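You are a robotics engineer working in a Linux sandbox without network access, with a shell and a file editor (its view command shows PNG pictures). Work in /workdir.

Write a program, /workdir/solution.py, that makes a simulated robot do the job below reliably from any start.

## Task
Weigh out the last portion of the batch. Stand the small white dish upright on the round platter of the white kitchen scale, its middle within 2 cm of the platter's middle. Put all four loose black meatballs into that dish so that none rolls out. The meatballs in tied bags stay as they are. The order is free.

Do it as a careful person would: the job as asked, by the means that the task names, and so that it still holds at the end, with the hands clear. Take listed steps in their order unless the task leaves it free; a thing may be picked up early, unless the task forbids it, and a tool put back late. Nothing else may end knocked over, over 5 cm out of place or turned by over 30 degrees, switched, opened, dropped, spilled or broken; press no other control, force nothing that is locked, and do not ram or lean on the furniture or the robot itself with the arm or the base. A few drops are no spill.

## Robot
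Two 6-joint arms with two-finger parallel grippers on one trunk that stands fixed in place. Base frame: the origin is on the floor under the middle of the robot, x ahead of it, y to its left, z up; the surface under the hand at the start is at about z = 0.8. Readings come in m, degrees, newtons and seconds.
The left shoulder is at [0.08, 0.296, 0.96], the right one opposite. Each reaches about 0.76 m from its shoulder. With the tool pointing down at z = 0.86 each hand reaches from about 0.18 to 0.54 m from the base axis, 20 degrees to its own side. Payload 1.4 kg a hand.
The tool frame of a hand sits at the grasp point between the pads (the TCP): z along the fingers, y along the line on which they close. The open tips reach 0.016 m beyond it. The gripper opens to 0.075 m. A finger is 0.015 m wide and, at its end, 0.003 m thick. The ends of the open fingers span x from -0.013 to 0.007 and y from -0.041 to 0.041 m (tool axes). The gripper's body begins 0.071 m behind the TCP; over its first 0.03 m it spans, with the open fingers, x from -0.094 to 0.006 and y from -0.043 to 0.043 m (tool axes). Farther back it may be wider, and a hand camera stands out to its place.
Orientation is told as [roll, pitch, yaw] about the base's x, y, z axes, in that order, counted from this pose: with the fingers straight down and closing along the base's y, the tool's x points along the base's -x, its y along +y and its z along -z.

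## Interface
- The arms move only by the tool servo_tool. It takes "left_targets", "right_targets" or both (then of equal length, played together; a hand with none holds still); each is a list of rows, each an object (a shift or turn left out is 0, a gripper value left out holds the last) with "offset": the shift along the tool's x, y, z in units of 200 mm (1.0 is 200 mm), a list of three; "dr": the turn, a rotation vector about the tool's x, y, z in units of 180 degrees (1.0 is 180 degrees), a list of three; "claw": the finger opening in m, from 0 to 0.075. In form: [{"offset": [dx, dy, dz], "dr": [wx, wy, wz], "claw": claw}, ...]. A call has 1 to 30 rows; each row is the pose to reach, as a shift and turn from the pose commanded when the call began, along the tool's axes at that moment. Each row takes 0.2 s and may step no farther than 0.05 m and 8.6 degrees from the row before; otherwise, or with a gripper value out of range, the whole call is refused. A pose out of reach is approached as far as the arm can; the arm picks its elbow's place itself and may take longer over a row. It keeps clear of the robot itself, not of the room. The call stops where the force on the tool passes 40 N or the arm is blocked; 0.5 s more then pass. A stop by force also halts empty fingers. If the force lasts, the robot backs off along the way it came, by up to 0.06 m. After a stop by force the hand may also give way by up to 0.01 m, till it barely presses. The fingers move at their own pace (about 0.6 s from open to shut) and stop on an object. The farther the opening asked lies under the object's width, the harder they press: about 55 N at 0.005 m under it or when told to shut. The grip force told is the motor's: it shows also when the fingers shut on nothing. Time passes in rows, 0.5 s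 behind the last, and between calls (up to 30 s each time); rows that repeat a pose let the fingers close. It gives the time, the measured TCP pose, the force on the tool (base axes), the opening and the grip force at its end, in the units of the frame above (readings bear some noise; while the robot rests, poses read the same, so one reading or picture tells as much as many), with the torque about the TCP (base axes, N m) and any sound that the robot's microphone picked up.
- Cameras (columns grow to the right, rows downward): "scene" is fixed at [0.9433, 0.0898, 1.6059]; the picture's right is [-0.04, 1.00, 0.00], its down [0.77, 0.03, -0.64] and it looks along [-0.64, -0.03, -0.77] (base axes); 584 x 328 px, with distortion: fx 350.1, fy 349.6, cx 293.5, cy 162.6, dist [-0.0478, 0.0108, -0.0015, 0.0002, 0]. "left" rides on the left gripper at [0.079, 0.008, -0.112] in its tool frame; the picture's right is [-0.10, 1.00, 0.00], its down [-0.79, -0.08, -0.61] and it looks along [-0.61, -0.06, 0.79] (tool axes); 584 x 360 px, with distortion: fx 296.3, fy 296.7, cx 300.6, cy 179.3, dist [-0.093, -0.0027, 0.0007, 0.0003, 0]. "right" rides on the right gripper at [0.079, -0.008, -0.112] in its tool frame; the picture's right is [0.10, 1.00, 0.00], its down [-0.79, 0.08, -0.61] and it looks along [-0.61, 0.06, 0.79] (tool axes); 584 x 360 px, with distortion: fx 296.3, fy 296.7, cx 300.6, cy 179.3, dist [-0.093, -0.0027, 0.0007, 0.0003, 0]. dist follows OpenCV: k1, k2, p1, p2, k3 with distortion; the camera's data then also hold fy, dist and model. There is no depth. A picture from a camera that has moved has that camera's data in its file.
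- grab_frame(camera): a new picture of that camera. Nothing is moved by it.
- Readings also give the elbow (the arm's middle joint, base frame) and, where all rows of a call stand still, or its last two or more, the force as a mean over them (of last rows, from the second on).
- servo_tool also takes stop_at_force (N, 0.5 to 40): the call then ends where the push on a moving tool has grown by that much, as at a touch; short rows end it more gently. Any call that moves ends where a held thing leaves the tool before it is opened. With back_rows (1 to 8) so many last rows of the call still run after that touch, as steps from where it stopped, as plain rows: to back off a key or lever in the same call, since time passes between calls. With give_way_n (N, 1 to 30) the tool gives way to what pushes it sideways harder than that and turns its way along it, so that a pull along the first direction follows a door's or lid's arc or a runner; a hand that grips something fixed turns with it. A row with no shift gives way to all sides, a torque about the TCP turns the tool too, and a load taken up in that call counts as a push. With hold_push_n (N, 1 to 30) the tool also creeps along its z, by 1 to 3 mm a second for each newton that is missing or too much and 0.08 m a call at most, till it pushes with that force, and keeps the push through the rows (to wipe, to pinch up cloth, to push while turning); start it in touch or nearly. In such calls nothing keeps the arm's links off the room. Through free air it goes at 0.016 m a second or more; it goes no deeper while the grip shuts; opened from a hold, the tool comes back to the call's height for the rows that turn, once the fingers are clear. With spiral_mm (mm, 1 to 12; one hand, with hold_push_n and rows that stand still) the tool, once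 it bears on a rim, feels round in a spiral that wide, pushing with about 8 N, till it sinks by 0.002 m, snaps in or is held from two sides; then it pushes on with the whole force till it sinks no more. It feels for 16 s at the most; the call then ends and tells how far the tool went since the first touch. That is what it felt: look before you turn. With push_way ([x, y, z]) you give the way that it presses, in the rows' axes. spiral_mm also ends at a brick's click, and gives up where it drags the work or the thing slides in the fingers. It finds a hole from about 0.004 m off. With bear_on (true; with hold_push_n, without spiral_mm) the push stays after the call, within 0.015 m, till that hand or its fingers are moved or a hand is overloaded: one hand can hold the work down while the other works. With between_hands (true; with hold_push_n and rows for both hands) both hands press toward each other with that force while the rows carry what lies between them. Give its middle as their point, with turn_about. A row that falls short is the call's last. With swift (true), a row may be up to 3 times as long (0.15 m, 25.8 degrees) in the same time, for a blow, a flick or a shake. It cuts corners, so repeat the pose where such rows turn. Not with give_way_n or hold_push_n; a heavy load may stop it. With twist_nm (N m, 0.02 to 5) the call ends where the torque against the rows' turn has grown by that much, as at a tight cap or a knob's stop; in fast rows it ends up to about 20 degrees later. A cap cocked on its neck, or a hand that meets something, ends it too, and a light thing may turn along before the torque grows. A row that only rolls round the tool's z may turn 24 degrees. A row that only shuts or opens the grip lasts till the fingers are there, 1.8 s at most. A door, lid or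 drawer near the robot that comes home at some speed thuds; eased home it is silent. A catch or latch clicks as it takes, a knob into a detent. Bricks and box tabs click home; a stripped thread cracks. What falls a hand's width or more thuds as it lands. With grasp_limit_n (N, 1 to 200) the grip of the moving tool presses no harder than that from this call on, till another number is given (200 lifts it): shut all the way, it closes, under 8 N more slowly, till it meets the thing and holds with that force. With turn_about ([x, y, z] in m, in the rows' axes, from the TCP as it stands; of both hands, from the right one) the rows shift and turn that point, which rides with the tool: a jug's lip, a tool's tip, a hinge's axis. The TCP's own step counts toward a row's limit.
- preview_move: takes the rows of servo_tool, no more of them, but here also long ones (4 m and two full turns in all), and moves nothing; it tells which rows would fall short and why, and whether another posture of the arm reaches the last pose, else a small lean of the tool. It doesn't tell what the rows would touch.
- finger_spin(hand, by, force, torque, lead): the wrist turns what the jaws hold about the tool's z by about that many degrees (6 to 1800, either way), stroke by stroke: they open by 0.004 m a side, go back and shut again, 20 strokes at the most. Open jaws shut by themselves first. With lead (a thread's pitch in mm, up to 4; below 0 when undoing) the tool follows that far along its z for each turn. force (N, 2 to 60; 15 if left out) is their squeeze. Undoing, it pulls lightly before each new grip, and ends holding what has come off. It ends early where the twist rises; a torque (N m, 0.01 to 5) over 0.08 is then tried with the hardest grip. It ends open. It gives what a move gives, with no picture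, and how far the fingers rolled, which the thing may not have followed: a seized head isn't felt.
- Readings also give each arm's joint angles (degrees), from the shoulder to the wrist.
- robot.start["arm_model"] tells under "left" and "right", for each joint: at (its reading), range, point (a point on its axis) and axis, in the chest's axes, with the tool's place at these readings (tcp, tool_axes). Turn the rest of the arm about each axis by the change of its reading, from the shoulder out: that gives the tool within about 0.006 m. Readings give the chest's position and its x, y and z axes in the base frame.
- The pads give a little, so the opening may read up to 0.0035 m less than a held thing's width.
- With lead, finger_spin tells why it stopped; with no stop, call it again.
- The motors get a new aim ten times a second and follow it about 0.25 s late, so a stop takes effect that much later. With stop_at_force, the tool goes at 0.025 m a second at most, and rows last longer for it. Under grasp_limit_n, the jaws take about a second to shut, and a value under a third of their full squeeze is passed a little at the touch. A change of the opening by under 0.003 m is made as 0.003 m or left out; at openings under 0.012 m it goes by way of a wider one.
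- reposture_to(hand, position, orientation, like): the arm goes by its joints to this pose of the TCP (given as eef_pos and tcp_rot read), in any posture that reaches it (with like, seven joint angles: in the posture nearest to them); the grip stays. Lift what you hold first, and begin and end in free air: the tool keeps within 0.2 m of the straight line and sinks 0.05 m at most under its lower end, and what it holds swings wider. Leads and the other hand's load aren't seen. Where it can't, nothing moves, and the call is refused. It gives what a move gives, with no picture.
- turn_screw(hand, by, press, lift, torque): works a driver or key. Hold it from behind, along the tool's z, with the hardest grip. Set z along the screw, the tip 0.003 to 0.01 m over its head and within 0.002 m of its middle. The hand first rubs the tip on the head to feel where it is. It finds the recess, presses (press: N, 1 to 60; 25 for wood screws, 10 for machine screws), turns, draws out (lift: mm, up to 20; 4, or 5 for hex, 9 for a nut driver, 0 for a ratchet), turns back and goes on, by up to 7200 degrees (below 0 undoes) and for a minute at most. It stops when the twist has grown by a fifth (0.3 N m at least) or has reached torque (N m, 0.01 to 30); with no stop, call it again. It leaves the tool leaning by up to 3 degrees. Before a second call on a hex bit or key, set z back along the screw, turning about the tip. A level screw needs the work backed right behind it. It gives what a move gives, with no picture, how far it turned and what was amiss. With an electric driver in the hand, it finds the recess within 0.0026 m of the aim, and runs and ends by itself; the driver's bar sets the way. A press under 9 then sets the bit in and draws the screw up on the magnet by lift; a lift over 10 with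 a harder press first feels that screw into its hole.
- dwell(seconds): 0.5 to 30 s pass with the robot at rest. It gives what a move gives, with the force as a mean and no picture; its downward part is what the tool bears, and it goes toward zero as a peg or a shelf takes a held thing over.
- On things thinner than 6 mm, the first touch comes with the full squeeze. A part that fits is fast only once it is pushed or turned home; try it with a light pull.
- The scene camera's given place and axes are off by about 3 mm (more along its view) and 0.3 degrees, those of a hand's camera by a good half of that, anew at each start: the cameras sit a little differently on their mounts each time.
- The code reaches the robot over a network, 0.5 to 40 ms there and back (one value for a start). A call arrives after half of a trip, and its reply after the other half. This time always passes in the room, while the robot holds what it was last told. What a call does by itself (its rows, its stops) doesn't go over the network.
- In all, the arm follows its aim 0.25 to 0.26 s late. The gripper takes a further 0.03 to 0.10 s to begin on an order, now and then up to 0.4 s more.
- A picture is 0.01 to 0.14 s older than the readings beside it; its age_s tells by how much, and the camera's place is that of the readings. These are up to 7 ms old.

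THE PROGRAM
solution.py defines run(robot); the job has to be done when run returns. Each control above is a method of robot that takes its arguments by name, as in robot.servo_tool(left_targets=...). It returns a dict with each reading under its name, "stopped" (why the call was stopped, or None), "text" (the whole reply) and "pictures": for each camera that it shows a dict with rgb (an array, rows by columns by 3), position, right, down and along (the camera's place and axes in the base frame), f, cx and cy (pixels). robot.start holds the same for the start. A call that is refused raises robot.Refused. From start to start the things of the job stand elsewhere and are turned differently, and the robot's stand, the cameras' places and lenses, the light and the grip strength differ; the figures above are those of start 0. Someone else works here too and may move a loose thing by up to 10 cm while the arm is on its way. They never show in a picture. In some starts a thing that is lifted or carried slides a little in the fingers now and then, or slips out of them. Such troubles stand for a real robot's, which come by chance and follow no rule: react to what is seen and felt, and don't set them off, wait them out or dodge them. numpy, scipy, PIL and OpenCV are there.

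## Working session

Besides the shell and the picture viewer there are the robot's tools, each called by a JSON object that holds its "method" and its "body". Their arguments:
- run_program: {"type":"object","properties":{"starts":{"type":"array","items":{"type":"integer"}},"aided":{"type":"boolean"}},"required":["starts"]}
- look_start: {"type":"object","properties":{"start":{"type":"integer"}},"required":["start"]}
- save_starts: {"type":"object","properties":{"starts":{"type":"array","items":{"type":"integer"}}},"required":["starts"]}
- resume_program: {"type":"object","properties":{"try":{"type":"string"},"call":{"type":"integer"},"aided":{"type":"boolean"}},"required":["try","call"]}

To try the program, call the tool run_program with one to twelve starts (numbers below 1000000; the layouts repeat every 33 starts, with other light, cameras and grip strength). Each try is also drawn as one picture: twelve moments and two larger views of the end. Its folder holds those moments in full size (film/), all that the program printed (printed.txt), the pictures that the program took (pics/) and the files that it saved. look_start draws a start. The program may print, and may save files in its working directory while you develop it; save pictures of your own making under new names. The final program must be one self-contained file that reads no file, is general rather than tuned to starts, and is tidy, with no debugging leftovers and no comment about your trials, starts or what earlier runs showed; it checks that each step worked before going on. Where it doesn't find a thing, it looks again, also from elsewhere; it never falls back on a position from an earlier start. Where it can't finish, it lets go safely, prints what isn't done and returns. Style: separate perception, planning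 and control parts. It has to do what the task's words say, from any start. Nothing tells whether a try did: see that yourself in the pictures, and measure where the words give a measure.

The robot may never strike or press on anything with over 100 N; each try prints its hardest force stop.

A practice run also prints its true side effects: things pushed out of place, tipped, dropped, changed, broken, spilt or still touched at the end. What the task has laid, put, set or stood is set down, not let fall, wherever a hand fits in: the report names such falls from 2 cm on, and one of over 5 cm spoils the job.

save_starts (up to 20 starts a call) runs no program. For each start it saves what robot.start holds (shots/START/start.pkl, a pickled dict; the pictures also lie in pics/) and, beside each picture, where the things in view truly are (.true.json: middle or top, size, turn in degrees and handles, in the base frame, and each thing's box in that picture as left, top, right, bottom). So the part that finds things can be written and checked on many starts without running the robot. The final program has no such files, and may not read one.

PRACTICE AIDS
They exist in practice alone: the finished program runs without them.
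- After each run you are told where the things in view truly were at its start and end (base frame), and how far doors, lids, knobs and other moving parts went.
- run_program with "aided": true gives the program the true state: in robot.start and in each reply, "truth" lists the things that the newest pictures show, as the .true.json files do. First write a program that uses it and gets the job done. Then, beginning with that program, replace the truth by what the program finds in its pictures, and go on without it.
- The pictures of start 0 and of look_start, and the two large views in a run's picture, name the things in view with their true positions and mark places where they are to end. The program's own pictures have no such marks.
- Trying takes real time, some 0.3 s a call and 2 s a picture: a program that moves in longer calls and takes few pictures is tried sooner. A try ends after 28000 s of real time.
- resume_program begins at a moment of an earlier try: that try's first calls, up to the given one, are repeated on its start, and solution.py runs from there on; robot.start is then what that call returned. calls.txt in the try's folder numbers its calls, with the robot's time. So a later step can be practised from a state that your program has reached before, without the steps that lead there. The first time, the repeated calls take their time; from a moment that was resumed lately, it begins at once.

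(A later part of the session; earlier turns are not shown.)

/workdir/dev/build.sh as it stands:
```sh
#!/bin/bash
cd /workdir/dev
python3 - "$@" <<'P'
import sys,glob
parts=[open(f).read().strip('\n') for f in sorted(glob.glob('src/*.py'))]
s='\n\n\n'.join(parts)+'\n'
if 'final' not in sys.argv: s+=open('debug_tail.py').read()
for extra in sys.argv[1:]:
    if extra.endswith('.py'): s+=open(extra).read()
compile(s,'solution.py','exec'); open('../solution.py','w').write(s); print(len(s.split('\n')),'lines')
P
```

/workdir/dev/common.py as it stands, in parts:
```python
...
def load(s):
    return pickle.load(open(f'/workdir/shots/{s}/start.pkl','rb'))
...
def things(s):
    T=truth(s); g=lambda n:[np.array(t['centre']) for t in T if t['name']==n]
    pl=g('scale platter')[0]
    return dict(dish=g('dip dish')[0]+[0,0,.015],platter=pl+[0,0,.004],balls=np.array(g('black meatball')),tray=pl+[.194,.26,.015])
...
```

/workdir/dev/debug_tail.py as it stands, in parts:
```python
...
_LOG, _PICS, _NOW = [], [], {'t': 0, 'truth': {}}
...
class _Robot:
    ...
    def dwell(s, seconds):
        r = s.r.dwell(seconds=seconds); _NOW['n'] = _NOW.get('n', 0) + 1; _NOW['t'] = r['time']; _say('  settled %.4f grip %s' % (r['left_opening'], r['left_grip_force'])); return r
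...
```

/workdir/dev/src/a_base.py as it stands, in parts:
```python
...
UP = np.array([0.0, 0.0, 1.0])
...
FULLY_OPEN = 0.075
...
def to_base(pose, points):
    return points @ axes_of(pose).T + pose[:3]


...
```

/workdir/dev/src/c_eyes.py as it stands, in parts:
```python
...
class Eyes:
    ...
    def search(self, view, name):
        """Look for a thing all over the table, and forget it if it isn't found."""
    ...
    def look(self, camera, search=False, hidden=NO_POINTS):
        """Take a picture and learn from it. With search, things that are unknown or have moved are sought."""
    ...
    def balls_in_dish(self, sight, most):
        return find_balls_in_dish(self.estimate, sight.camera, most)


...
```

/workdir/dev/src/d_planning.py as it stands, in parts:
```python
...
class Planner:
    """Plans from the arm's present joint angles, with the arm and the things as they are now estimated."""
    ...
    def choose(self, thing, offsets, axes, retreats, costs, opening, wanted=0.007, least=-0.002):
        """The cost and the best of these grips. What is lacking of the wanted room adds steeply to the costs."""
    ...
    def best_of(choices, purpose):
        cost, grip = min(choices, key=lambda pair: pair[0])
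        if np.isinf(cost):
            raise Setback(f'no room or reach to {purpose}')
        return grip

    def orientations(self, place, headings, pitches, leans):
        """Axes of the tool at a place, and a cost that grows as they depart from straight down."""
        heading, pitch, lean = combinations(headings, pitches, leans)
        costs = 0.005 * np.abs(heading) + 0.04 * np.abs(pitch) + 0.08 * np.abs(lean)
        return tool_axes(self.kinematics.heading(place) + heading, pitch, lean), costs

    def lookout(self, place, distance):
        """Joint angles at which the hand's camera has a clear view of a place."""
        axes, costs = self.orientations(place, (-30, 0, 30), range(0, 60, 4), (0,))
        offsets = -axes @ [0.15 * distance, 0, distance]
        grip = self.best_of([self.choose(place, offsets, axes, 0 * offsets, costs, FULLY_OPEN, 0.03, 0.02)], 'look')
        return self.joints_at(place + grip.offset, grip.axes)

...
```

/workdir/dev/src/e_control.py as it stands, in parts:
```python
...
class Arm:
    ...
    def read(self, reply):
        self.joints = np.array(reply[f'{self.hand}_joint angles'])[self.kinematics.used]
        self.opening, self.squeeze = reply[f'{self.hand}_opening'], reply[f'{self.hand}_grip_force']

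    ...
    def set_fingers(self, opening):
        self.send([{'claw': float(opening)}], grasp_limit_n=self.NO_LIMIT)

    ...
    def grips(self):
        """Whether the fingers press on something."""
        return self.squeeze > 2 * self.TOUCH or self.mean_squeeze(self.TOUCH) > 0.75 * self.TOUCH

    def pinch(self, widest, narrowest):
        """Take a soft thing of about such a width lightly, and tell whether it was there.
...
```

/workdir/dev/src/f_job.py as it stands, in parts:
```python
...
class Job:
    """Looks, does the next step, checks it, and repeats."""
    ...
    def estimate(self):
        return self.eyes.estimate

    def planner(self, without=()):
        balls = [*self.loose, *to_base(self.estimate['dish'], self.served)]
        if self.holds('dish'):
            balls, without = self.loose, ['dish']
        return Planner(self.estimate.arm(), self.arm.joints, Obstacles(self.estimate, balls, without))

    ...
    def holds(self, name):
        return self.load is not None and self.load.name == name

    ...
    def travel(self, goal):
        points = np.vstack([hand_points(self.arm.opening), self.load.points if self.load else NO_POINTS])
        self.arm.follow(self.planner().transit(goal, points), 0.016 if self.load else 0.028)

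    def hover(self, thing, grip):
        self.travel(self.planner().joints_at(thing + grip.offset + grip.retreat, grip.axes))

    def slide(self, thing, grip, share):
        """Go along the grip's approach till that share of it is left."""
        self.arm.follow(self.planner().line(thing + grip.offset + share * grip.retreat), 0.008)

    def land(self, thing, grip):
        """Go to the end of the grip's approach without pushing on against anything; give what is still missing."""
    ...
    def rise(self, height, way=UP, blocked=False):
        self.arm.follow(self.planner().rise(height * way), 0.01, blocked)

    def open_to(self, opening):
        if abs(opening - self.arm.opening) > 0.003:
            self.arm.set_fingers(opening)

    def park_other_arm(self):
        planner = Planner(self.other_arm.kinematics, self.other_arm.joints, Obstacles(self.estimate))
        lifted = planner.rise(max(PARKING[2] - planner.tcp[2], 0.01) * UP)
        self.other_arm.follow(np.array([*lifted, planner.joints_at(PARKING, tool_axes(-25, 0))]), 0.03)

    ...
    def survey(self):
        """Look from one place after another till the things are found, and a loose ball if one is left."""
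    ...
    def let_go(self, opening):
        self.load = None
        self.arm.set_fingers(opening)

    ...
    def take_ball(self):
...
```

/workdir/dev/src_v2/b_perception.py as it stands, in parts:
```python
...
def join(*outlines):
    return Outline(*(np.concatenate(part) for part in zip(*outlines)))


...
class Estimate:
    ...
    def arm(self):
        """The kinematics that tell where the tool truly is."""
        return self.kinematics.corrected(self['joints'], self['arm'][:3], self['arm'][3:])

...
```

```bash
cd /workdir/dev; python3 - <<'E'
from common import *
for s in (26,27,28,29,30,31):
    try: print(s, load(s)['left_eef_pos'], load(s)['right_eef_pos'])
    except Exception as e: print(s,e)
E
cat > x_twice.py <<'E'

_let = Job.let_go
_serve = Planner.serve_ball
def _serve2(self, *a):
    g = _serve(self, *a); _NOW['grip'] = g; return g
Planner.serve_ball = _serve2
_init = Job.__init__
def _init2(self, robot):
    _init(self, robot); _NOW['var'] = _VAR[tuple(np.round(robot.start['left_eef_pos'][:2], 2))]; print('variant', _NOW['var'])
Job.__init__ = _init2
def _let2(self, opening):
    if not (self.holds('ball') and self.delivered == 0): return _let(self, opening)
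    g, v, d = _NOW['grip'], _NOW['var'], self.estimate['dish'][:3]
    if v == 1:
        self.slide(d, g, 1.3); self.arm.robot.dwell(seconds=2); self.slide(d, g, 0.5); self.land(d, g)
        return _let(self, opening)
    _let(self, opening); self.slide(d, g, 1)
    self.travel(self.planner().lookout(d, 0.1)); self.open_to(FULLY_OPEN)
    s = self.eyes.look('left'); b = self.eyes.balls_in_dish(s, 1)
    ball = to_base(self.estimate['dish'], b[0]) + 0.002 * UP
    P = self.planner(); axes, costs = P.orientations(ball, range(-90, 91, 10), range(-15, 51, 3), (-12, -6, 0, 6, 12))
    re = -axes[..., 2] * (0.062 / -axes[:, 2, 2])[:, None]
    g = P.best_of([P.choose(ball, -axes @ [0, 0, 0.011], axes, re, costs, 0.036, 0.004, -0.003)], 'x')
    self.open_to(0.036); self.hover(ball, g); self.eyes.look('left'); self.slide(ball, g, 0.42); self.eyes.look('left'); self.land(ball, g)
    print('pinched again', self.arm.pinch(0.029, 0.019))
    if v == 2:
        self.slide(ball, g, 1); self.arm.robot.dwell(seconds=2); print('still', self.arm.grips()); self.slide(ball, g, 0.4); self.land(ball + 0.002 * UP, g)
    self.arm.set_fingers(0.034); self.slide(ball, g, 1); _NOW['skip'] = True
Job.let_go = _let2
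_slide = Job.slide
def _slide2(self, *a):
    if not _NOW.pop('skip', False): _slide(self, *a)
Job.slide = _slide2
E
python3 - <<'E'
from common import *
V={tuple(np.round(load(s)['left_eef_pos'][:2],2).tolist()):v for s,v in zip((26,27,28,29,30,31),(1,2,3,1,2,3))}
print(V); open('x_twice.py','a').write(f'_VAR = {V!r}\n')
E
./build.sh x_twice.py
```

```text
26 [0.2957, 0.2637, 1.0211] [0.3978, -0.2983, 0.8852]
27 [0.29, 0.266, 1.0207] [0.2675, -0.0563, 1.0203]
28 [0.2987, 0.258, 1.0211] [0.3974, -0.2978, 0.8849]
29 [0.3117, 0.2436, 1.0211] [0.3937, -0.2983, 0.8851]
30 [0.2965, 0.2609, 1.0206] [0.3966, -0.3002, 0.8844]
31 [0.3117, 0.2409, 1.0202] [0.3976, -0.3029, 0.8845]
{(0.3, 0.26): 2, (0.29, 0.27): 2, (0.31, 0.24): 3}
1487 lines
```

```bash
cd /workdir/dev; sed -i '$d' x_twice.py; sed -i "s/_VAR\[tuple(np.round(robot.start\['left_eef_pos'\]\[:2\], 2))\]/min(_VAR, key=lambda r: np.abs(np.array(r[:2]) - robot.start['left_eef_pos'][:2]).sum())[2]/" x_twice.py
echo "_VAR = [(0.2957,0.2637,1),(0.29,0.266,2),(0.2987,0.258,3),(0.3117,0.2436,1),(0.2965,0.2609,2),(0.3117,0.2409,3)]" >> x_twice.py; grep -n _VAR x_twice.py | cut -c1-200; ./build.sh x_twice.py
```

```text
9:    _init(self, robot); _NOW['var'] = min(_VAR, key=lambda r: np.abs(np.array(r[:2]) - robot.start['left_eef_pos'][:2]).sum())[2]; print('variant', _NOW['var'])
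34:_VAR = [(0.2957,0.2637,1),(0.29,0.266,2),(0.2987,0.258,3),(0.3117,0.2436,1),(0.2965,0.2609,2),(0.3117,0.2409,3)]
1487 lines
```

{"method": "run_program", "body": {"starts": [26,27,28,29,30,31], "aided": true}}

```text
start 26: the program ran to its end; ended at 285 s after 226 calls; force stops 0; side effects: none; picture: runs/090_start26/film.png
truly, at the start (base frame, m): dip dish middle [0.275, 0.204, 0.815], turned 10.0 degrees; scale platter middle [0.465, -0.03, 0.834], turned -90.0 degrees; black meatball middle [0.546, 0.22, 0.814], turned -14.0 degrees; black meatball middle [0.575, 0.165, 0.814], turned -173.0 degrees; black meatball middle [0.539, 0.279, 0.814], turned 145.0 degrees; black meatball middle [0.588, 0.276, 0.815], turned -56.0 degrees; light key middle [0.349, -0.086, 0.828], slid to -0.0 (shut 0.0, open 0.001); zip bag of flour middle [0.543, -0.48, 0.828], turned -76.0 degrees; tare key middle [0.349, -0.064, 0.828], slid to -0.0 (shut 0.0, open 0.001); zip bag of flour middle [0.551, -0.486, 0.82], turned -83.0 degrees; zip bag of flour middle [0.559, -0.492, 0.812], turned -93.0 degrees; power key middle [0.349, -0.042, 0.828], slid to -0.0 (shut 0.0, open 0.001); zip bag of flour middle [0.567, -0.496, 0.804], turned -86.0 degrees; kitchen scale middle [0.43, -0.03, 0.816], turned -90.0 degrees; tied meatball bag middle [0.662, -0.217, 0.839], turned -90.0 degrees; pack of plastic bags middle [0.669, -0.363, 0.811], turned -92.0 degrees
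truly, at the end (base frame, m): dip dish middle [0.465, -0.03, 0.853], turned 28.0 degrees; scale platter middle [0.465, -0.03, 0.834], turned -90.0 degrees; black meatball middle [0.455, -0.046, 0.859], turned -132.0 degrees; black meatball middle [0.452, -0.018, 0.859], turned -105.0 degrees; black meatball middle [0.476, -0.012, 0.86], turned 132.0 degrees; black meatball middle [0.486, -0.037, 0.859], turned -60.0 degrees; power key middle [0.349, -0.042, 0.828], slid to -0.0 (shut 0.0, open 0.001); kitchen scale middle [0.43, -0.03, 0.816], turned -90.0 degrees; tare key middle [0.349, -0.064, 0.828], slid to -0.0 (shut 0.0, open 0.001); light key middle [0.349, -0.086, 0.828], slid to -0.0 (shut 0.0, open 0.001); zip bag of flour middle [0.543, -0.48, 0.828], turned -76.0 degrees; zip bag of flour middle [0.551, -0.486, 0.82], turned -83.0 degrees; zip bag of flour middle [0.559, -0.492, 0.812], turned -93.0 degrees; zip bag of flour middle [0.567, -0.496, 0.804], turned -86.0 degrees; steel tray middle [0.659, 0.23, 0.824], turned -93.0 degrees; pack of plastic bags middle [0.669, -0.363, 0.811], turned -92.0 degrees
truly, parts that move: light key slides from 0 (shut) to 1 (open) mm: -0 at the start, -0 to -0 on the way, -0 at the end; tare key slides from 0 (shut) to 1 (open) mm: -0 at the start, -0 to -0 on the way, -0 at the end; power key slides from 0 (shut) to 1 (open) mm: -0 at the start, -0 to -0 on the way, -0 at the end
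variant 1
Done: the dish stands on the platter with all the meatballs.

start 27: the program ran to its end; ended at 283 s after 218 calls; force stops 0; side effects: none; picture: runs/090_start27/film.png
truly, at the start (base frame, m): dip dish middle [0.334, 0.098, 0.815], turned -27.0 degrees; scale platter middle [0.465, -0.08, 0.834], turned -90.0 degrees; black meatball middle [0.546, 0.17, 0.814], turned -14.0 degrees; black meatball middle [0.575, 0.115, 0.814], turned -173.0 degrees; black meatball middle [0.539, 0.229, 0.814], turned 145.0 degrees; black meatball middle [0.588, 0.226, 0.815], turned -56.0 degrees; power key middle [0.349, -0.092, 0.828], slid to -0.0 (shut 0.0, open 0.001); tare key middle [0.349, -0.114, 0.828], slid to -0.0 (shut 0.0, open 0.001); light key middle [0.349, -0.136, 0.828], slid to -0.0 (shut 0.0, open 0.001); kitchen scale middle [0.43, -0.08, 0.816], turned -90.0 degrees; steel tray middle [0.659, 0.18, 0.825], turned -93.0 degrees
truly, at the end (base frame, m): dip dish middle [0.463, -0.082, 0.853], turned 31.0 degrees; scale platter middle [0.465, -0.08, 0.834], turned -90.0 degrees; black meatball middle [0.476, -0.074, 0.86], turned 59.0 degrees; black meatball middle [0.445, -0.092, 0.859], turned -80.0 degrees; black meatball middle [0.452, -0.066, 0.86], turned 87.0 degrees; black meatball middle [0.474, -0.1, 0.859], turned -119.0 degrees; power key middle [0.349, -0.092, 0.828], slid to -0.0 (shut 0.0, open 0.001); light key middle [0.349, -0.136, 0.828], slid to -0.0 (shut 0.0, open 0.001); kitchen scale middle [0.43, -0.08, 0.816], turned -90.0 degrees; tare key middle [0.349, -0.114, 0.828], slid to -0.0 (shut 0.0, open 0.001); zip bag of flour middle [0.543, -0.53, 0.828], turned -76.0 degrees; zip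 bag of flour middle [0.551, -0.536, 0.82], turned -83.0 degrees; zip bag of flour middle [0.559, -0.542, 0.812], turned -93.0 degrees; steel tray middle [0.659, 0.18, 0.824], turned -93.0 degrees; zip bag of flour middle [0.567, -0.546, 0.804], turned -86.0 degrees; pack of plastic bags middle [0.669, -0.413, 0.811], turned -92.0 degrees
truly, parts that move: power key slides from 0 (shut) to 1 (open) mm: -0 at the start, -0 to -0 on the way, -0 at the end; tare key slides from 0 (shut) to 1 (open) mm: -0 at the start, -0 to -0 on the way, -0 at the end; light key slides from 0 (shut) to 1 (open) mm: -0 at the start, -0 to -0 on the way, -0 at the end
variant 2
pinched again True
still True
Done: the dish stands on the platter with all the meatballs.

start 28: the program ran to its end; ended at 308 s after 252 calls; force stops 0; side effects: none; picture: runs/090_start28/film.png
truly, at the start (base frame, m): dip dish middle [0.274, 0.129, 0.815], turned -72.0 degrees; scale platter middle [0.465, -0.03, 0.834], turned -90.0 degrees; black meatball middle [0.546, 0.22, 0.814], turned -14.0 degrees; black meatball middle [0.575, 0.165, 0.814], turned -173.0 degrees; black meatball middle [0.539, 0.279, 0.814], turned 145.0 degrees; black meatball middle [0.588, 0.276, 0.815], turned -56.0 degrees; light key middle [0.349, -0.086, 0.828], slid to -0.0 (shut 0.0, open 0.001); zip bag of flour middle [0.543, -0.48, 0.828], turned -76.0 degrees; tare key middle [0.349, -0.064, 0.828], slid to -0.0 (shut 0.0, open 0.001); zip bag of flour middle [0.551, -0.486, 0.82], turned -83.0 degrees; zip bag of flour middle [0.559, -0.492, 0.812], turned -93.0 degrees; power key middle [0.349, -0.042, 0.828], slid to -0.0 (shut 0.0, open 0.001); zip bag of flour middle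 [0.567, -0.496, 0.804], turned -86.0 degrees; kitchen scale middle [0.43, -0.03, 0.816], turned -90.0 degrees; tied meatball bag middle [0.662, -0.217, 0.839], turned -90.0 degrees; pack of plastic bags middle [0.669, -0.363, 0.811], turned -92.0 degrees
truly, at the end (base frame, m): dip dish middle [0.465, -0.032, 0.853], turned -34.0 degrees; scale platter middle [0.465, -0.03, 0.834], turned -90.0 degrees; black meatball middle [0.465, -0.048, 0.859], turned -81.0 degrees; black meatball middle [0.461, -0.012, 0.859], turned 178.0 degrees; black meatball middle [0.444, -0.035, 0.86], turned 144.0 degrees; black meatball middle [0.486, -0.035, 0.859], turned -79.0 degrees; power key middle [0.349, -0.042, 0.828], slid to -0.0 (shut 0.0, open 0.001); kitchen scale middle [0.43, -0.03, 0.816], turned -90.0 degrees; tare key middle [0.349, -0.064, 0.828], slid to -0.0 (shut 0.0, open 0.001); light key middle [0.349, -0.086, 0.828], slid to -0.0 (shut 0.0, open 0.001); zip bag of flour middle [0.543, -0.48, 0.828], turned -76.0 degrees; zip bag of flour middle [0.551, -0.486, 0.82], turned -83.0 degrees; zip bag of flour middle [0.559, -0.492, 0.812], turned -93.0 degrees; zip bag of flour middle [0.567, -0.496, 0.804], turned -86.0 degrees; steel tray middle [0.659, 0.23, 0.824], turned -93.0 degrees; pack of plastic bags middle [0.669, -0.363, 0.811], turned -92.0 degrees
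truly, parts that move: light key slides from 0 (shut) to 1 (open) mm: -0 at the start, -0 to -0 on the way, -0 at the end; tare key slides from 0 (shut) to 1 (open) mm: -0 at the start, -0 to -0 on the way, -0 at the end; power key slides from 0 (shut) to 1 (open) mm: -0 at the start, -0 to -0 on the way, -0 at the end
variant 3
pinched again True
Done: the dish stands on the platter with all the meatballs.

start 29: the program ran to its end; ended at 265 s after 207 calls; force stops 0; side effects: meatball was pushed out of place; picture: runs/090_start29/film.png
truly, at the start (base frame, m): dip dish middle [0.346, 0.226, 0.815], turned -121.0 degrees; scale platter middle [0.465, -0.08, 0.834], turned -90.0 degrees; black meatball middle [0.546, 0.17, 0.814], turned -14.0 degrees; black meatball middle [0.575, 0.115, 0.814], turned -173.0 degrees; black meatball middle [0.539, 0.229, 0.814], turned 145.0 degrees; black meatball middle [0.588, 0.226, 0.815], turned -56.0 degrees; light key middle [0.349, -0.136, 0.828], slid to -0.0 (shut 0.0, open 0.001); tare key middle [0.349, -0.114, 0.828], slid to -0.0 (shut 0.0, open 0.001); power key middle [0.349, -0.092, 0.828], slid to -0.0 (shut 0.0, open 0.001); kitchen scale middle [0.43, -0.08, 0.816], turned -90.0 degrees; tied meatball bag middle [0.662, -0.267, 0.839], turned -90.0 degrees; zip bag of flour middle [0.543, -0.53, 0.828], turned -76.0 degrees; zip bag of flour middle [0.551, -0.536, 0.82], turned -83.0 degrees; zip bag of flour middle [0.559, -0.542, 0.812], turned -93.0 degrees; pack of plastic bags middle [0.669, -0.413, 0.811], turned -92.0 degrees; zip bag of flour middle [0.567, -0.546, 0.804], turned -86.0 degrees
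truly, at the end (base frame, m): dip dish middle [0.467, -0.081, 0.853], turned 156.0 degrees; scale platter middle [0.465, -0.08, 0.834], turned -90.0 degrees; black meatball middle [0.445, -0.09, 0.86], turned 141.0 degrees; black meatball middle [0.484, -0.08, 0.857], turned 154.0 degrees; black meatball middle [0.469, -0.101, 0.859], turned -165.0 degrees; black meatball middle [0.461, -0.063, 0.859], turned -33.0 degrees; power key middle [0.349, -0.092, 0.828], slid to -0.0 (shut 0.0, open 0.001); kitchen scale middle [0.43, -0.08, 0.816], turned -90.0 degrees; tare key middle [0.349, -0.114, 0.828], slid to -0.0 (shut 0.0, open 0.001); light key middle [0.349, -0.136, 0.828], slid to -0.0 (shut 0.0, open 0.001); zip bag of flour middle [0.543, -0.53, 0.828], turned -76.0 degrees; steel tray middle [0.659, 0.18, 0.824], turned -93.0 degrees; zip bag of flour middle [0.551, -0.536, 0.82], turned -83.0 degrees; zip bag of flour middle [0.559, -0.542, 0.812], turned -93.0 degrees; zip bag of flour middle [0.567, -0.546, 0.804], turned -86.0 degrees; pack of plastic bags middle [0.669, -0.413, 0.811], turned -92.0 degrees
truly, parts that move: light key slides from 0 (shut) to 1 (open) mm: -0 at the start, -0 to -0 on the way, -0 at the end; tare key slides from 0 (shut) to 1 (open) mm: -0 at the start, -0 to -0 on the way, -0 at the end; power key slides from 0 (shut) to 1 (open) mm: -0 at the start, -0 to -0 on the way, -0 at the end
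variant 1
Done: the dish stands on the platter with all the meatballs.

start 30: the program ran to its end; ended at 396 s after 303 calls; force stops 0; side effects: none; picture: runs/090_start30/film.png
truly, at the start (base frame, m): dip dish middle [0.288, 0.158, 0.815], turned -35.0 degrees; scale platter middle [0.465, -0.03, 0.834], turned -90.0 degrees; black meatball middle [0.546, 0.22, 0.814], turned -14.0 degrees; black meatball middle [0.575, 0.165, 0.814], turned -173.0 degrees; black meatball middle [0.539, 0.279, 0.814], turned 145.0 degrees; black meatball middle [0.588, 0.276, 0.815], turned -56.0 degrees; light key middle [0.349, -0.086, 0.828], slid to -0.0 (shut 0.0, open 0.001); zip bag of flour middle [0.543, -0.48, 0.828], turned -76.0 degrees; tare key middle [0.349, -0.064, 0.828], slid to -0.0 (shut 0.0, open 0.001); zip bag of flour middle [0.551, -0.486, 0.82], turned -83.0 degrees; zip bag of flour middle [0.559, -0.492, 0.812], turned -93.0 degrees; power key middle [0.349, -0.042, 0.828], slid to -0.0 (shut 0.0, open 0.001); zip bag of flour middle [0.567, -0.496, 0.804], turned -86.0 degrees; kitchen scale middle [0.43, -0.03, 0.816], turned -90.0 degrees; tied meatball bag middle [0.662, -0.217, 0.839], turned -90.0 degrees; pack of plastic bags middle [0.669, -0.363, 0.811], turned -92.0 degrees
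truly, at the end (base frame, m): dip dish middle [0.464, -0.034, 0.853], turned -75.0 degrees; scale platter middle [0.465, -0.03, 0.834], turned -90.0 degrees; black meatball middle [0.476, -0.023, 0.859], turned 56.0 degrees; black meatball middle [0.45, -0.019, 0.859], turned -146.0 degrees; black meatball middle [0.448, -0.048, 0.859], turned 158.0 degrees; black meatball middle [0.474, -0.05, 0.859], turned -65.0 degrees; power key middle [0.349, -0.042, 0.828], slid to -0.0 (shut 0.0, open 0.001); kitchen scale middle [0.43, -0.03, 0.816], turned -90.0 degrees; tare key middle [0.349, -0.064, 0.828], slid to -0.0 (shut 0.0, open 0.001); light key middle [0.349, -0.086, 0.828], slid to -0.0 (shut 0.0, open 0.001); zip bag of flour middle [0.543, -0.48, 0.828], turned -76.0 degrees; zip bag of flour middle [0.551, -0.486, 0.82], turned -83.0 degrees; zip bag of flour middle [0.559, -0.492, 0.812], turned -93.0 degrees; zip bag of flour middle [0.567, -0.496, 0.804], turned -86.0 degrees; steel tray middle [0.659, 0.23, 0.824], turned -93.0 degrees; pack of plastic bags middle [0.669, -0.363, 0.811], turned -92.0 degrees
truly, parts that move: light key slides from 0 (shut) to 1 (open) mm: -0 at the start, -0 to -0 on the way, -0 at the end; tare key slides from 0 (shut) to 1 (open) mm: -0 at the start, -0 to -0 on the way, -0 at the end; power key slides from 0 (shut) to 1 (open) mm: -0 at the start, -0 to -0 on the way, -0 at the end
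variant 2
pinched again True
still True
Setback: the meatball does not get into the dish.
Done: the dish stands on the platter with all the meatballs.

start 31: the program ran to its end; ended at 355 s after 283 calls; force stops 0; side effects: meatball was pushed out of place; picture: runs/090_start31/film.png
truly, at the start (base frame, m): dip dish middle [0.38, 0.209, 0.815], turned 11.0 degrees; scale platter middle [0.465, -0.08, 0.834], turned -90.0 degrees; black meatball middle [0.546, 0.17, 0.814], turned -14.0 degrees; black meatball middle [0.575, 0.115, 0.814], turned -173.0 degrees; black meatball middle [0.539, 0.229, 0.814], turned 145.0 degrees; black meatball middle [0.588, 0.226, 0.815], turned -56.0 degrees; light key middle [0.349, -0.136, 0.828], slid to -0.0 (shut 0.0, open 0.001); tare key middle [0.349, -0.114, 0.828], slid to -0.0 (shut 0.0, open 0.001); power key middle [0.349, -0.092, 0.828], slid to -0.0 (shut 0.0, open 0.001); kitchen scale middle [0.43, -0.08, 0.816], turned -90.0 degrees; zip bag of flour middle [0.543, -0.53, 0.828], turned -76.0 degrees; tied meatball bag middle [0.662, -0.267, 0.839], turned -90.0 degrees; zip bag of flour middle [0.551, -0.536, 0.82], turned -83.0 degrees; zip bag of flour middle [0.559, -0.542, 0.812], turned -93.0 degrees; pack of plastic bags middle [0.669, -0.413, 0.811], turned -92.0 degrees; zip bag of flour middle [0.567, -0.546, 0.804], turned -86.0 degrees
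truly, at the end (base frame, m): dip dish middle [0.467, -0.081, 0.853], turned -92.0 degrees; scale platter middle [0.465, -0.08, 0.834], turned -90.0 degrees; black meatball middle [0.469, -0.1, 0.858], turned 58.0 degrees; black meatball middle [0.467, -0.067, 0.857], turned -158.0 degrees; black meatball middle [0.488, -0.084, 0.86], turned -23.0 degrees; black meatball middle [0.446, -0.086, 0.86], turned -11.0 degrees; light key middle [0.349, -0.136, 0.828], slid to -0.0 (shut 0.0, open 0.001); power key middle [0.349, -0.092, 0.828], slid to -0.0 (shut 0.0, open 0.001); kitchen scale middle [0.43, -0.08, 0.816], turned -90.0 degrees; tare key middle [0.349, -0.114, 0.828], slid to -0.0 (shut 0.0, open 0.001); zip bag of flour middle [0.543, -0.53, 0.828], turned -76.0 degrees; zip bag of flour middle [0.551, -0.536, 0.82], turned -83.0 degrees; zip bag of flour middle [0.559, -0.542, 0.812], turned -93.0 degrees; steel tray middle [0.659, 0.18, 0.824], turned -93.0 degrees; zip bag of flour middle [0.567, -0.546, 0.804], turned -86.0 degrees; pack of plastic bags middle [0.669, -0.413, 0.811], turned -92.0 degrees
truly, parts that move: light key slides from 0 (shut) to 1 (open) mm: -0 at the start, -0 to -0 on the way, -0 at the end; tare key slides from 0 (shut) to 1 (open) mm: -0 at the start, -0 to -0 on the way, -0 at the end; power key slides from 0 (shut) to 1 (open) mm: -0 at the start, -0 to -0 on the way, -0 at the end
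variant 3
Setback: the dish is not where it was.
Setback: the ball is not where it was.
pinched again True
Done: the dish stands on the platter with all the meatballs.
```

```bash
cd /workdir/runs; for r in 058 059 060 061 062 067 068 071 072 074 077 078 083; do echo "--- $r $(tail -1 ${r}_start32/calls.txt)"; cat ${r}_start32/solution.py | cut -c1-160; done; for r in 063 064 065 066 069 073 075 076 087 088; do echo "--- $r $(tail -1 ${r}_start7/calls.txt)"; tail -8 ${r}_start7/solution.py | cut -c1-160; done
```

```text
--- 058 100 140.7 s dwell
def run(robot):
    robot.dwell(seconds=1.0)
--- 059 147 203.1 s dwell
def run(robot):
    robot.dwell(seconds=1.0)
--- 060 174 234.4 s dwell
def run(robot):
    robot.dwell(seconds=1.0)
--- 061 137 183.3 s dwell
def run(robot):
    robot.dwell(seconds=1.0)
--- 062 139 190.8 s dwell
def run(robot):
    robot.dwell(seconds=1.0)
--- 067 173 233.4 s dwell
def run(robot):
    robot.dwell(seconds=1.0)
--- 068 174 234.6 s dwell
def run(robot):
    t = robot.start['time']
    if 230 < t < 234:
        r = robot.servo_tool(left_targets=[{'claw': 0.0}], grasp_limit_n=5)
        r = robot.dwell(seconds=1.0)
        print(r['left_opening'], r['left_grip_force'])
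    else:
        robot.dwell(seconds=30.0)
--- 071 170 226.6 s dwell
def run(robot):
    robot.dwell(seconds=1.0)
--- 072 178 235.4 s dwell
def run(robot):
    t = robot.start['time']
    if t > 200:
        r = robot.servo_tool(left_targets=[{'offset': [0.05 * k / 8, 0, -0.25 * k / 8]} for k in range(1, 9)])
        print(r['left_eef_pos'], r['left_grip_force'], [robot.dwell(seconds=0.5)['left_grip_force'] for _ in range(8)])
    else:
        r = robot.servo_tool(left_targets=[{'claw': 0.029}])
        robot.dwell(seconds=1.0)
--- 074 175 232.2 s dwell
def run(robot):
    t = robot.start['time']
    if t > 200:
        r = robot.servo_tool(left_targets=[{'claw': robot.start['left_opening'] - 0.00255}], grasp_limit_n=200)
        print(r['left_opening'], r['left_grip_force'])
        r = robot.servo_tool(left_targets=[{'offset': [0.05 * k / 8, 0, -0.25 * k / 8]} for k in range(1, 9)])
        print(r['left_eef_pos'], r['left_grip_force'], [robot.dwell(seconds=0.5)['left_grip_force'] for _ in range(4)])
    else:
        r = robot.servo_tool(left_targets=[{'offset': [0, 0, -0.05 * k / 3]} for k in range(1, 4)])
        print(r['left_eef_pos'], robot.start['left_eef_pos'])
        r = robot.servo_tool(left_targets=[{'claw': 0.029}])
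        robot.dwell(seconds=1.0)
--- 077 174 231.1 s dwell
def run(robot):
    r = robot.servo_tool(left_targets=[{'claw': robot.start['left_opening'] - 0.00255}], grasp_limit_n=200)
    print(r['left_opening'], r['left_grip_force'])
    r = robot.servo_tool(left_targets=[{'offset': [0.1 * k / 12, 0, -0.5 * k / 12]} for k in range(1, 13)])
    print(r['left_eef_pos'], r['left_grip_force'], [robot.dwell(seconds=0.5)['left_grip_force'] for _ in range(4)])
--- 078 180 235.9 s grab_frame
def run(robot):
    r = robot.servo_tool(left_targets=[{'claw': 0.034}], grasp_limit_n=200)
    p = r['left_eef_pos']
    r = robot.servo_tool(left_targets=[{'offset': [-0.01 * k / 3, 0, 0.03 * k / 3]} for k in range(1, 4)])
    print(p, r['left_eef_pos'])
    for k in range(4):
        r = robot.servo_tool(left_targets=[{'claw': r['left_opening'] - 0.00255}], grasp_limit_n=200)
        print(r['left_opening'], r['left_grip_force'])
        if r['left_grip_force'] > 1.2: break
    r = robot.servo_tool(left_targets=[{'offset': [0.1 * k / 12, 0, -0.5 * k / 12]} for k in range(1, 13)])
    print(r['left_eef_pos'], r['left_grip_force'], [robot.dwell(seconds=0.5)['left_grip_force'] for _ in range(4)])
    robot.grab_frame(camera='left')
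--- 083 147 195.3 s grab_frame
def run(robot):
    def show():
        r = robot.grab_frame(camera='left'); robot.grab_frame(camera='scene')
        print([(t['centre'], t['yaw'], t['tilt']) for t in r['truth'] if t['name'] in ('black meatball', 'dip dish')])
    show()
    r = robot.servo_tool(left_targets=[{'claw': 0.0306}], grasp_limit_n=200)
    print(r['left_opening'], r['stopped'], r['text'][-200:] if 'truth' not in r['text'] else '')
    show()
--- 063 65 103.9 s dwell
def run(robot):
    robot.dwell(seconds=1.0)
--- 064 110 180.1 s dwell
def run(robot):
    robot.dwell(seconds=1.0)
--- 065 115 186.5 s dwell
def run(robot):
    robot.dwell(seconds=1.0)
--- 066 113 183.2 s dwell
def run(robot):
    robot.dwell(seconds=1.0)
--- 069 110 209.1 s dwell
def run(robot):
    t = robot.start['time']
    if 230 < t < 234:
        r = robot.servo_tool(left_targets=[{'claw': 0.0}], grasp_limit_n=5)
        r = robot.dwell(seconds=1.0)
        print(r['left_opening'], r['left_grip_force'])
    else:
        robot.dwell(seconds=30.0)
--- 073 114 184.1 s dwell
def run(robot):
    t = robot.start['time']
    if t > 200:
        r = robot.servo_tool(left_targets=[{'offset': [0.05 * k / 8, 0, -0.25 * k / 8]} for k in range(1, 9)])
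        print(r['left_eef_pos'], r['left_grip_force'], [robot.dwell(seconds=0.5)['left_grip_force'] for _ in range(8)])
    else:
        r = robot.servo_tool(left_targets=[{'claw': 0.029}])
        robot.dwell(seconds=1.0)
--- 075 115 185.3 s dwell
        print(r['left_opening'], r['left_grip_force'])
        r = robot.servo_tool(left_targets=[{'offset': [0.05 * k / 8, 0, -0.25 * k / 8]} for k in range(1, 9)])
        print(r['left_eef_pos'], r['left_grip_force'], [robot.dwell(seconds=0.5)['left_grip_force'] for _ in range(4)])
    else:
        r = robot.servo_tool(left_targets=[{'offset': [0, 0, -0.05 * k / 3]} for k in range(1, 4)])
        print(r['left_eef_pos'], robot.start['left_eef_pos'])
        r = robot.servo_tool(left_targets=[{'claw': 0.029}])
        robot.dwell(seconds=1.0)
--- 076 112 183.2 s dwell
from scipy.spatial.transform import Rotation
def run(robot):
    R = Rotation.from_euler('xyz', robot.start['left_tcp_rot'], degrees=True).as_matrix() @ np.diag([-1., 1, -1])
    d = np.array([0.009, -0.009, 0.003]) @ R / 0.2
    r = robot.servo_tool(left_targets=[{'offset': (d * k / 4).tolist()} for k in range(1, 5)])
    print(r['left_eef_pos'], robot.start['left_eef_pos'])
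    r = robot.servo_tool(left_targets=[{'claw': 0.029}])
    robot.dwell(seconds=1.0)
--- 087 156 207.3 s dwell
def run(robot):
    robot.dwell(seconds=1.0)
--- 088 195 257.3 s dwell
def run(robot):
    robot.dwell(seconds=1.0)
```

```bash
cd /workdir/dev; cat > t_order.py <<'E'
import glob,pickle,sys,re,numpy as np
from common import things
FL={'010_7','010_25','057_32','090_29','090_31'}
for pat in sys.argv[1:]:
  for d in sorted(glob.glob(f'/workdir/runs/{pat}*')):
    n=d.split('/')[-1].replace('start',''); s=int(n.split('_')[1])%33
    try: L=open(d+'/dbg.txt').read().split('\n')
    except Exception: continue
    pl=things(s)['platter']; B=np.array([[.546,.17],[.575,.115],[.539,.229],[.588,.226]])+pl[:2]-[.465,-.08]
    o=[];last=None
    for l in L:
        m=re.search(r'plan take_ball at \[\s*([-\d.]+)\s+([-\d.]+)',l)
        if m: last='1234'[np.linalg.norm(B-np.array(m.groups(),float)/1e3,axis=1).argmin()]
        if '== serve_ball' in l: o.append(last)
    print('*' if n in FL else ' ',n,pl[:2],''.join(o),'setbacks',sum('SETBACK' in l for l in L),L[-2][:7])
E
python3 t_order.py 010_ 033_ 052_ 057_ 070_ 090_
```

```text
  010_0 [ 0.515 -0.08 ] 4123 setbacks 0  200.2 
  010_12 [ 0.515 -0.08 ] 4213 setbacks 0  195.2 
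* 010_25 [ 0.565 -0.08 ] 2134 setbacks 1  227.7 
  010_3 [ 0.515 -0.08 ] 4123 setbacks 2  246.8 
* 010_7 [ 0.465 -0.08 ] 4213 setbacks 0  188.9 
  010_8 [ 0.565 -0.08 ] 4123 setbacks 0  201.0 
  033_1 [ 0.465 -0.08 ] 4213 setbacks 0  187.6 
  033_10 [ 0.515 -0.03 ] 4123 setbacks 0  191.1 
  033_11 [ 0.465 -0.03 ] 4132 setbacks 0  182.5 
  033_13 [ 0.465 -0.08 ] 2413 setbacks 0  184.1 
  033_14 [ 0.465 -0.03 ] 2413 setbacks 0  181.9 
  033_2 [ 0.465 -0.08 ] 1234 setbacks 1  206.5 
  033_4 [ 0.465 -0.08 ] 4123 setbacks 0  187.0 
  033_5 [ 0.515 -0.03 ] 2134 setbacks 0  191.8 
  033_6 [ 0.515 -0.08 ] 4211 setbacks 1  211.8 
  033_9 [ 0.465 -0.08 ] 1234 setbacks 0  186.7 
  052_16 [ 0.465 -0.08 ] 2413 setbacks 0  195.5 
  052_23 [ 0.465 -0.08 ] 4123 setbacks 0  198.3 
  052_24 [ 0.465 -0.08 ] 4123 setbacks 0  188.3 
  057_23 [ 0.465 -0.08 ] 1234 setbacks 1  245.6 
  057_26 [ 0.465 -0.03 ] 4123 setbacks 0  236.4 
  057_27 [ 0.465 -0.08 ] 4123 setbacks 0  242.3 
  057_28 [ 0.465 -0.03 ] 1234 setbacks 1  245.8 
  057_29 [ 0.465 -0.08 ] 2413 setbacks 0  232.8 
  057_30 [ 0.465 -0.03 ] 1234 setbacks 1  243.2 
  057_31 [ 0.465 -0.08 ] 1423 setbacks 0  247.3 
* 057_32 [ 0.465 -0.08 ] 4231 setbacks 1  247.9 
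  070_25 [ 0.565 -0.08 ] 4213 setbacks 0  293.1 
  070_32 [ 0.465 -0.08 ] 4213 setbacks 0  266.7 
  070_7 [ 0.465 -0.08 ] 4213 setbacks 0  268.3 
  090_26 [ 0.465 -0.03 ] 4123 setbacks 0  284.7 
  090_27 [ 0.465 -0.08 ] 4123 setbacks 0  282.8 
  090_28 [ 0.465 -0.03 ] 4123 setbacks 0  307.6 
* 090_29 [ 0.465 -0.08 ] 2413 setbacks 0  265.3 
  090_30 [ 0.465 -0.03 ] 41233 setbacks 1  395.8 
* 090_31 [ 0.465 -0.08 ] 2341 setbacks 2  355.4 
```

```bash
cd /workdir/dev; cat > x_rule.py <<'E'

_VAR = [(0.2957,0.2637,1),(0.29,0.266,2),(0.2987,0.258,3)]
_init = Job.__init__
def _init2(self, robot):
    _init(self, robot); _NOW['var'] = min(_VAR, key=lambda r: np.abs(np.array(r[:2]) - robot.start['left_eef_pos'][:2]).sum())[2]; print('variant', _NOW['var'])
Job.__init__ = _init2
def _set(self, place):
    grip = self.planner().take_ball(place)
    self.hover(place, grip); self.eyes.look('left', hidden=self.load.points); self.slide(place, grip, 0.4); self.land(place, grip); self.let_go(grip.opening); self.rise(0.06)
def _run2(self):
    v = _NOW['var']
    self.park_other_arm(); self.survey()
    self.loose.sort(key=lambda b: b[1]); self.take_ball()
    _set(self, self.load.home + [0.03, 0.075, 0.003])
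    if v > 1:
        self.survey(); self.loose.sort(key=lambda b: b[0] - b[1]); self.take_ball()
        if v == 3: _set(self, self.load.home + [0.0, -0.115, 0.003] + [0.035, 0, 0])
        else: self.rise(0.03)
    self.eyes.look('scene')
Job.run = _run2
E
./build.sh x_rule.py
```

```text
1473 lines
```

{"method": "run_program", "body": {"starts": [26,27,28], "aided": true}}

```text
start 26: the program ran to its end; ended at 55 s after 44 calls; force stops 0; side effects: none; picture: runs/091_start26/film.png
truly, at the start (base frame, m): dip dish middle [0.275, 0.204, 0.815], turned 10.0 degrees; scale platter middle [0.465, -0.03, 0.834], turned -90.0 degrees; black meatball middle [0.546, 0.22, 0.814], turned -14.0 degrees; black meatball middle [0.575, 0.165, 0.814], turned -173.0 degrees; black meatball middle [0.539, 0.279, 0.814], turned 145.0 degrees; black meatball middle [0.588, 0.276, 0.815], turned -56.0 degrees; light key middle [0.349, -0.086, 0.828], slid to -0.0 (shut 0.0, open 0.001); zip bag of flour middle [0.543, -0.48, 0.828], turned -76.0 degrees; tare key middle [0.349, -0.064, 0.828], slid to -0.0 (shut 0.0, open 0.001); zip bag of flour middle [0.551, -0.486, 0.82], turned -83.0 degrees; zip bag of flour middle [0.559, -0.492, 0.812], turned -93.0 degrees; power key middle [0.349, -0.042, 0.828], slid to -0.0 (shut 0.0, open 0.001); zip bag of flour middle [0.567, -0.496, 0.804], turned -86.0 degrees; kitchen scale middle [0.43, -0.03, 0.816], turned -90.0 degrees; tied meatball bag middle [0.662, -0.217, 0.839], turned -90.0 degrees; pack of plastic bags middle [0.669, -0.363, 0.811], turned -92.0 degrees
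truly, at the end (base frame, m): dip dish middle [0.275, 0.204, 0.815], turned 10.0 degrees; scale platter middle [0.465, -0.03, 0.834], turned -90.0 degrees; black meatball middle [0.546, 0.22, 0.814], turned -14.0 degrees; black meatball middle [0.602, 0.245, 0.814], turned -133.0 degrees; black meatball middle [0.538, 0.279, 0.814], turned 145.0 degrees; black meatball middle [0.588, 0.276, 0.814], turned -56.0 degrees; steel tray middle [0.659, 0.23, 0.824], turned -93.0 degrees; vermicelli pack middle [0.894, 0.248, 0.828], turned -87.0 degrees; soy sauce bottle middle [0.874, 0.108, 0.881], turned -65.0 degrees; vermicelli pack middle [0.889, 0.345, 0.83], turned -91.0 degrees; soy sauce cap middle [0.874, 0.108, 0.96], turned -65.0 degrees; ketchup pouch middle [0.907, 0.157, 0.87], turned -89.0 degrees; zip bag of flour middle [0.543, -0.48, 0.828], turned -76.0 degrees; kitchen scale middle [0.43, -0.03, 0.816], turned -90.0 degrees; chilli sauce bottle middle [0.883, 0.058, 0.92], turned -48.0 degrees; zip bag of flour middle [0.551, -0.486, 0.82], turned -83.0 degrees
truly, parts that move: light key slides from 0 (shut) to 1 (open) mm: -0 at the start, -0 to -0 on the way, -0 at the end; tare key slides from 0 (shut) to 1 (open) mm: -0 at the start, -0 to -0 on the way, -0 at the end; power key slides from 0 (shut) to 1 (open) mm: -0 at the start, -0 to -0 on the way, -0 at the end
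variant 1

start 27: the program ran to its end; ended at 100 s after 82 calls; force stops 0; side effects: meatball is still touched; picture: runs/091_start27/film.png
truly, at the start (base frame, m): dip dish middle [0.334, 0.098, 0.815], turned -27.0 degrees; scale platter middle [0.465, -0.08, 0.834], turned -90.0 degrees; black meatball middle [0.546, 0.17, 0.814], turned -14.0 degrees; black meatball middle [0.575, 0.115, 0.814], turned -173.0 degrees; black meatball middle [0.539, 0.229, 0.814], turned 145.0 degrees; black meatball middle [0.588, 0.226, 0.815], turned -56.0 degrees; power key middle [0.349, -0.092, 0.828], slid to -0.0 (shut 0.0, open 0.001); tare key middle [0.349, -0.114, 0.828], slid to -0.0 (shut 0.0, open 0.001); light key middle [0.349, -0.136, 0.828], slid to -0.0 (shut 0.0, open 0.001); kitchen scale middle [0.43, -0.08, 0.816], turned -90.0 degrees; steel tray middle [0.659, 0.18, 0.825], turned -93.0 degrees
truly, at the end (base frame, m): dip dish middle [0.334, 0.098, 0.815], turned -27.0 degrees; scale platter middle [0.465, -0.08, 0.834], turned -90.0 degrees; black meatball middle [0.546, 0.17, 0.814], turned -14.0 degrees; black meatball middle [0.603, 0.195, 0.814], turned -142.0 degrees; black meatball middle [0.534, 0.228, 0.899], turned 146.0 degrees; black meatball middle [0.587, 0.226, 0.814], turned -56.0 degrees; steel tray middle [0.659, 0.18, 0.824], turned -93.0 degrees; light key middle [0.349, -0.136, 0.828], slid to -0.0 (shut 0.0, open 0.001); kitchen scale middle [0.43, -0.08, 0.816], turned -90.0 degrees; zip bag of flour middle [0.543, -0.53, 0.828], turned -76.0 degrees; tare key middle [0.349, -0.114, 0.828], slid to -0.0 (shut 0.0, open 0.001); zip bag of flour middle [0.551, -0.536, 0.82], turned -83.0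 degrees; power key middle [0.349, -0.092, 0.828], slid to -0.0 (shut 0.0, open 0.001); vermicelli pack middle [0.894, 0.198, 0.828], turned -87.0 degrees; zip bag of flour middle [0.559, -0.542, 0.812], turned -93.0 degrees; vermicelli pack middle [0.89, 0.295, 0.83], turned -91.0 degrees
truly, parts that move: power key slides from 0 (shut) to 1 (open) mm: -0 at the start, -0 to -0 on the way, -0 at the end; tare key slides from 0 (shut) to 1 (open) mm: -0 at the start, -0 to -0 on the way, -0 at the end; light key slides from 0 (shut) to 1 (open) mm: -0 at the start, -0 to -0 on the way, -0 at the end
variant 2

start 28: the program ran to its end; ended at 102 s after 81 calls; force stops 0; side effects: none; picture: runs/091_start28/film.png
truly, at the start (base frame, m): dip dish middle [0.274, 0.129, 0.815], turned -72.0 degrees; scale platter middle [0.465, -0.03, 0.834], turned -90.0 degrees; black meatball middle [0.546, 0.22, 0.814], turned -14.0 degrees; black meatball middle [0.575, 0.165, 0.814], turned -173.0 degrees; black meatball middle [0.539, 0.279, 0.814], turned 145.0 degrees; black meatball middle [0.588, 0.276, 0.815], turned -56.0 degrees; light key middle [0.349, -0.086, 0.828], slid to -0.0 (shut 0.0, open 0.001); zip bag of flour middle [0.543, -0.48, 0.828], turned -76.0 degrees; tare key middle [0.349, -0.064, 0.828], slid to -0.0 (shut 0.0, open 0.001); zip bag of flour middle [0.551, -0.486, 0.82], turned -83.0 degrees; zip bag of flour middle [0.559, -0.492, 0.812], turned -93.0 degrees; power key middle [0.349, -0.042, 0.828], slid to -0.0 (shut 0.0, open 0.001); zip bag of flour middle [0.567, -0.496, 0.804], turned -86.0 degrees; kitchen scale middle [0.43, -0.03, 0.816], turned -90.0 degrees; tied meatball bag middle [0.662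, -0.217, 0.839], turned -90.0 degrees; pack of plastic bags middle [0.669, -0.363, 0.811], turned -92.0 degrees
truly, at the end (base frame, m): dip dish middle [0.274, 0.129, 0.815], turned -72.0 degrees; scale platter middle [0.465, -0.03, 0.834], turned -90.0 degrees; black meatball middle [0.546, 0.22, 0.814], turned -14.0 degrees; black meatball middle [0.603, 0.243, 0.814], turned -144.0 degrees; black meatball middle [0.575, 0.162, 0.814], turned 65.0 degrees; black meatball middle [0.588, 0.276, 0.814], turned -56.0 degrees; steel tray middle [0.659, 0.23, 0.824], turned -93.0 degrees; kitchen scale middle [0.43, -0.03, 0.816], turned -90.0 degrees; open plastic bag middle [0.703, -0.08, 0.833]; power key middle [0.349, -0.042, 0.828], slid to -0.0 (shut 0.0, open 0.001); soy sauce bottle middle [0.874, 0.108, 0.881], turned -65.0 degrees; soy sauce cap middle [0.874, 0.108, 0.96], turned -65.0 degrees; tare key middle [0.349, -0.064, 0.828], slid to -0.0 (shut 0.0, open 0.001); chilli sauce bottle middle [0.883, 0.058, 0.92], turned -48.0 degrees; vermicelli pack middle [0.894, 0.248, 0.828], turned -87.0 degrees; zip bag of flour middle [0.543, -0.48, 0.828], turned -76.0 degrees
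truly, parts that move: light key slides from 0 (shut) to 1 (open) mm: -0 at the start, -0 to -0 on the way, -0 at the end; tare key slides from 0 (shut) to 1 (open) mm: -0 at the start, -0 to -0 on the way, -0 at the end; power key slides from 0 (shut) to 1 (open) mm: -0 at the start, -0 to -0 on the way, -0 at the end
variant 3
```

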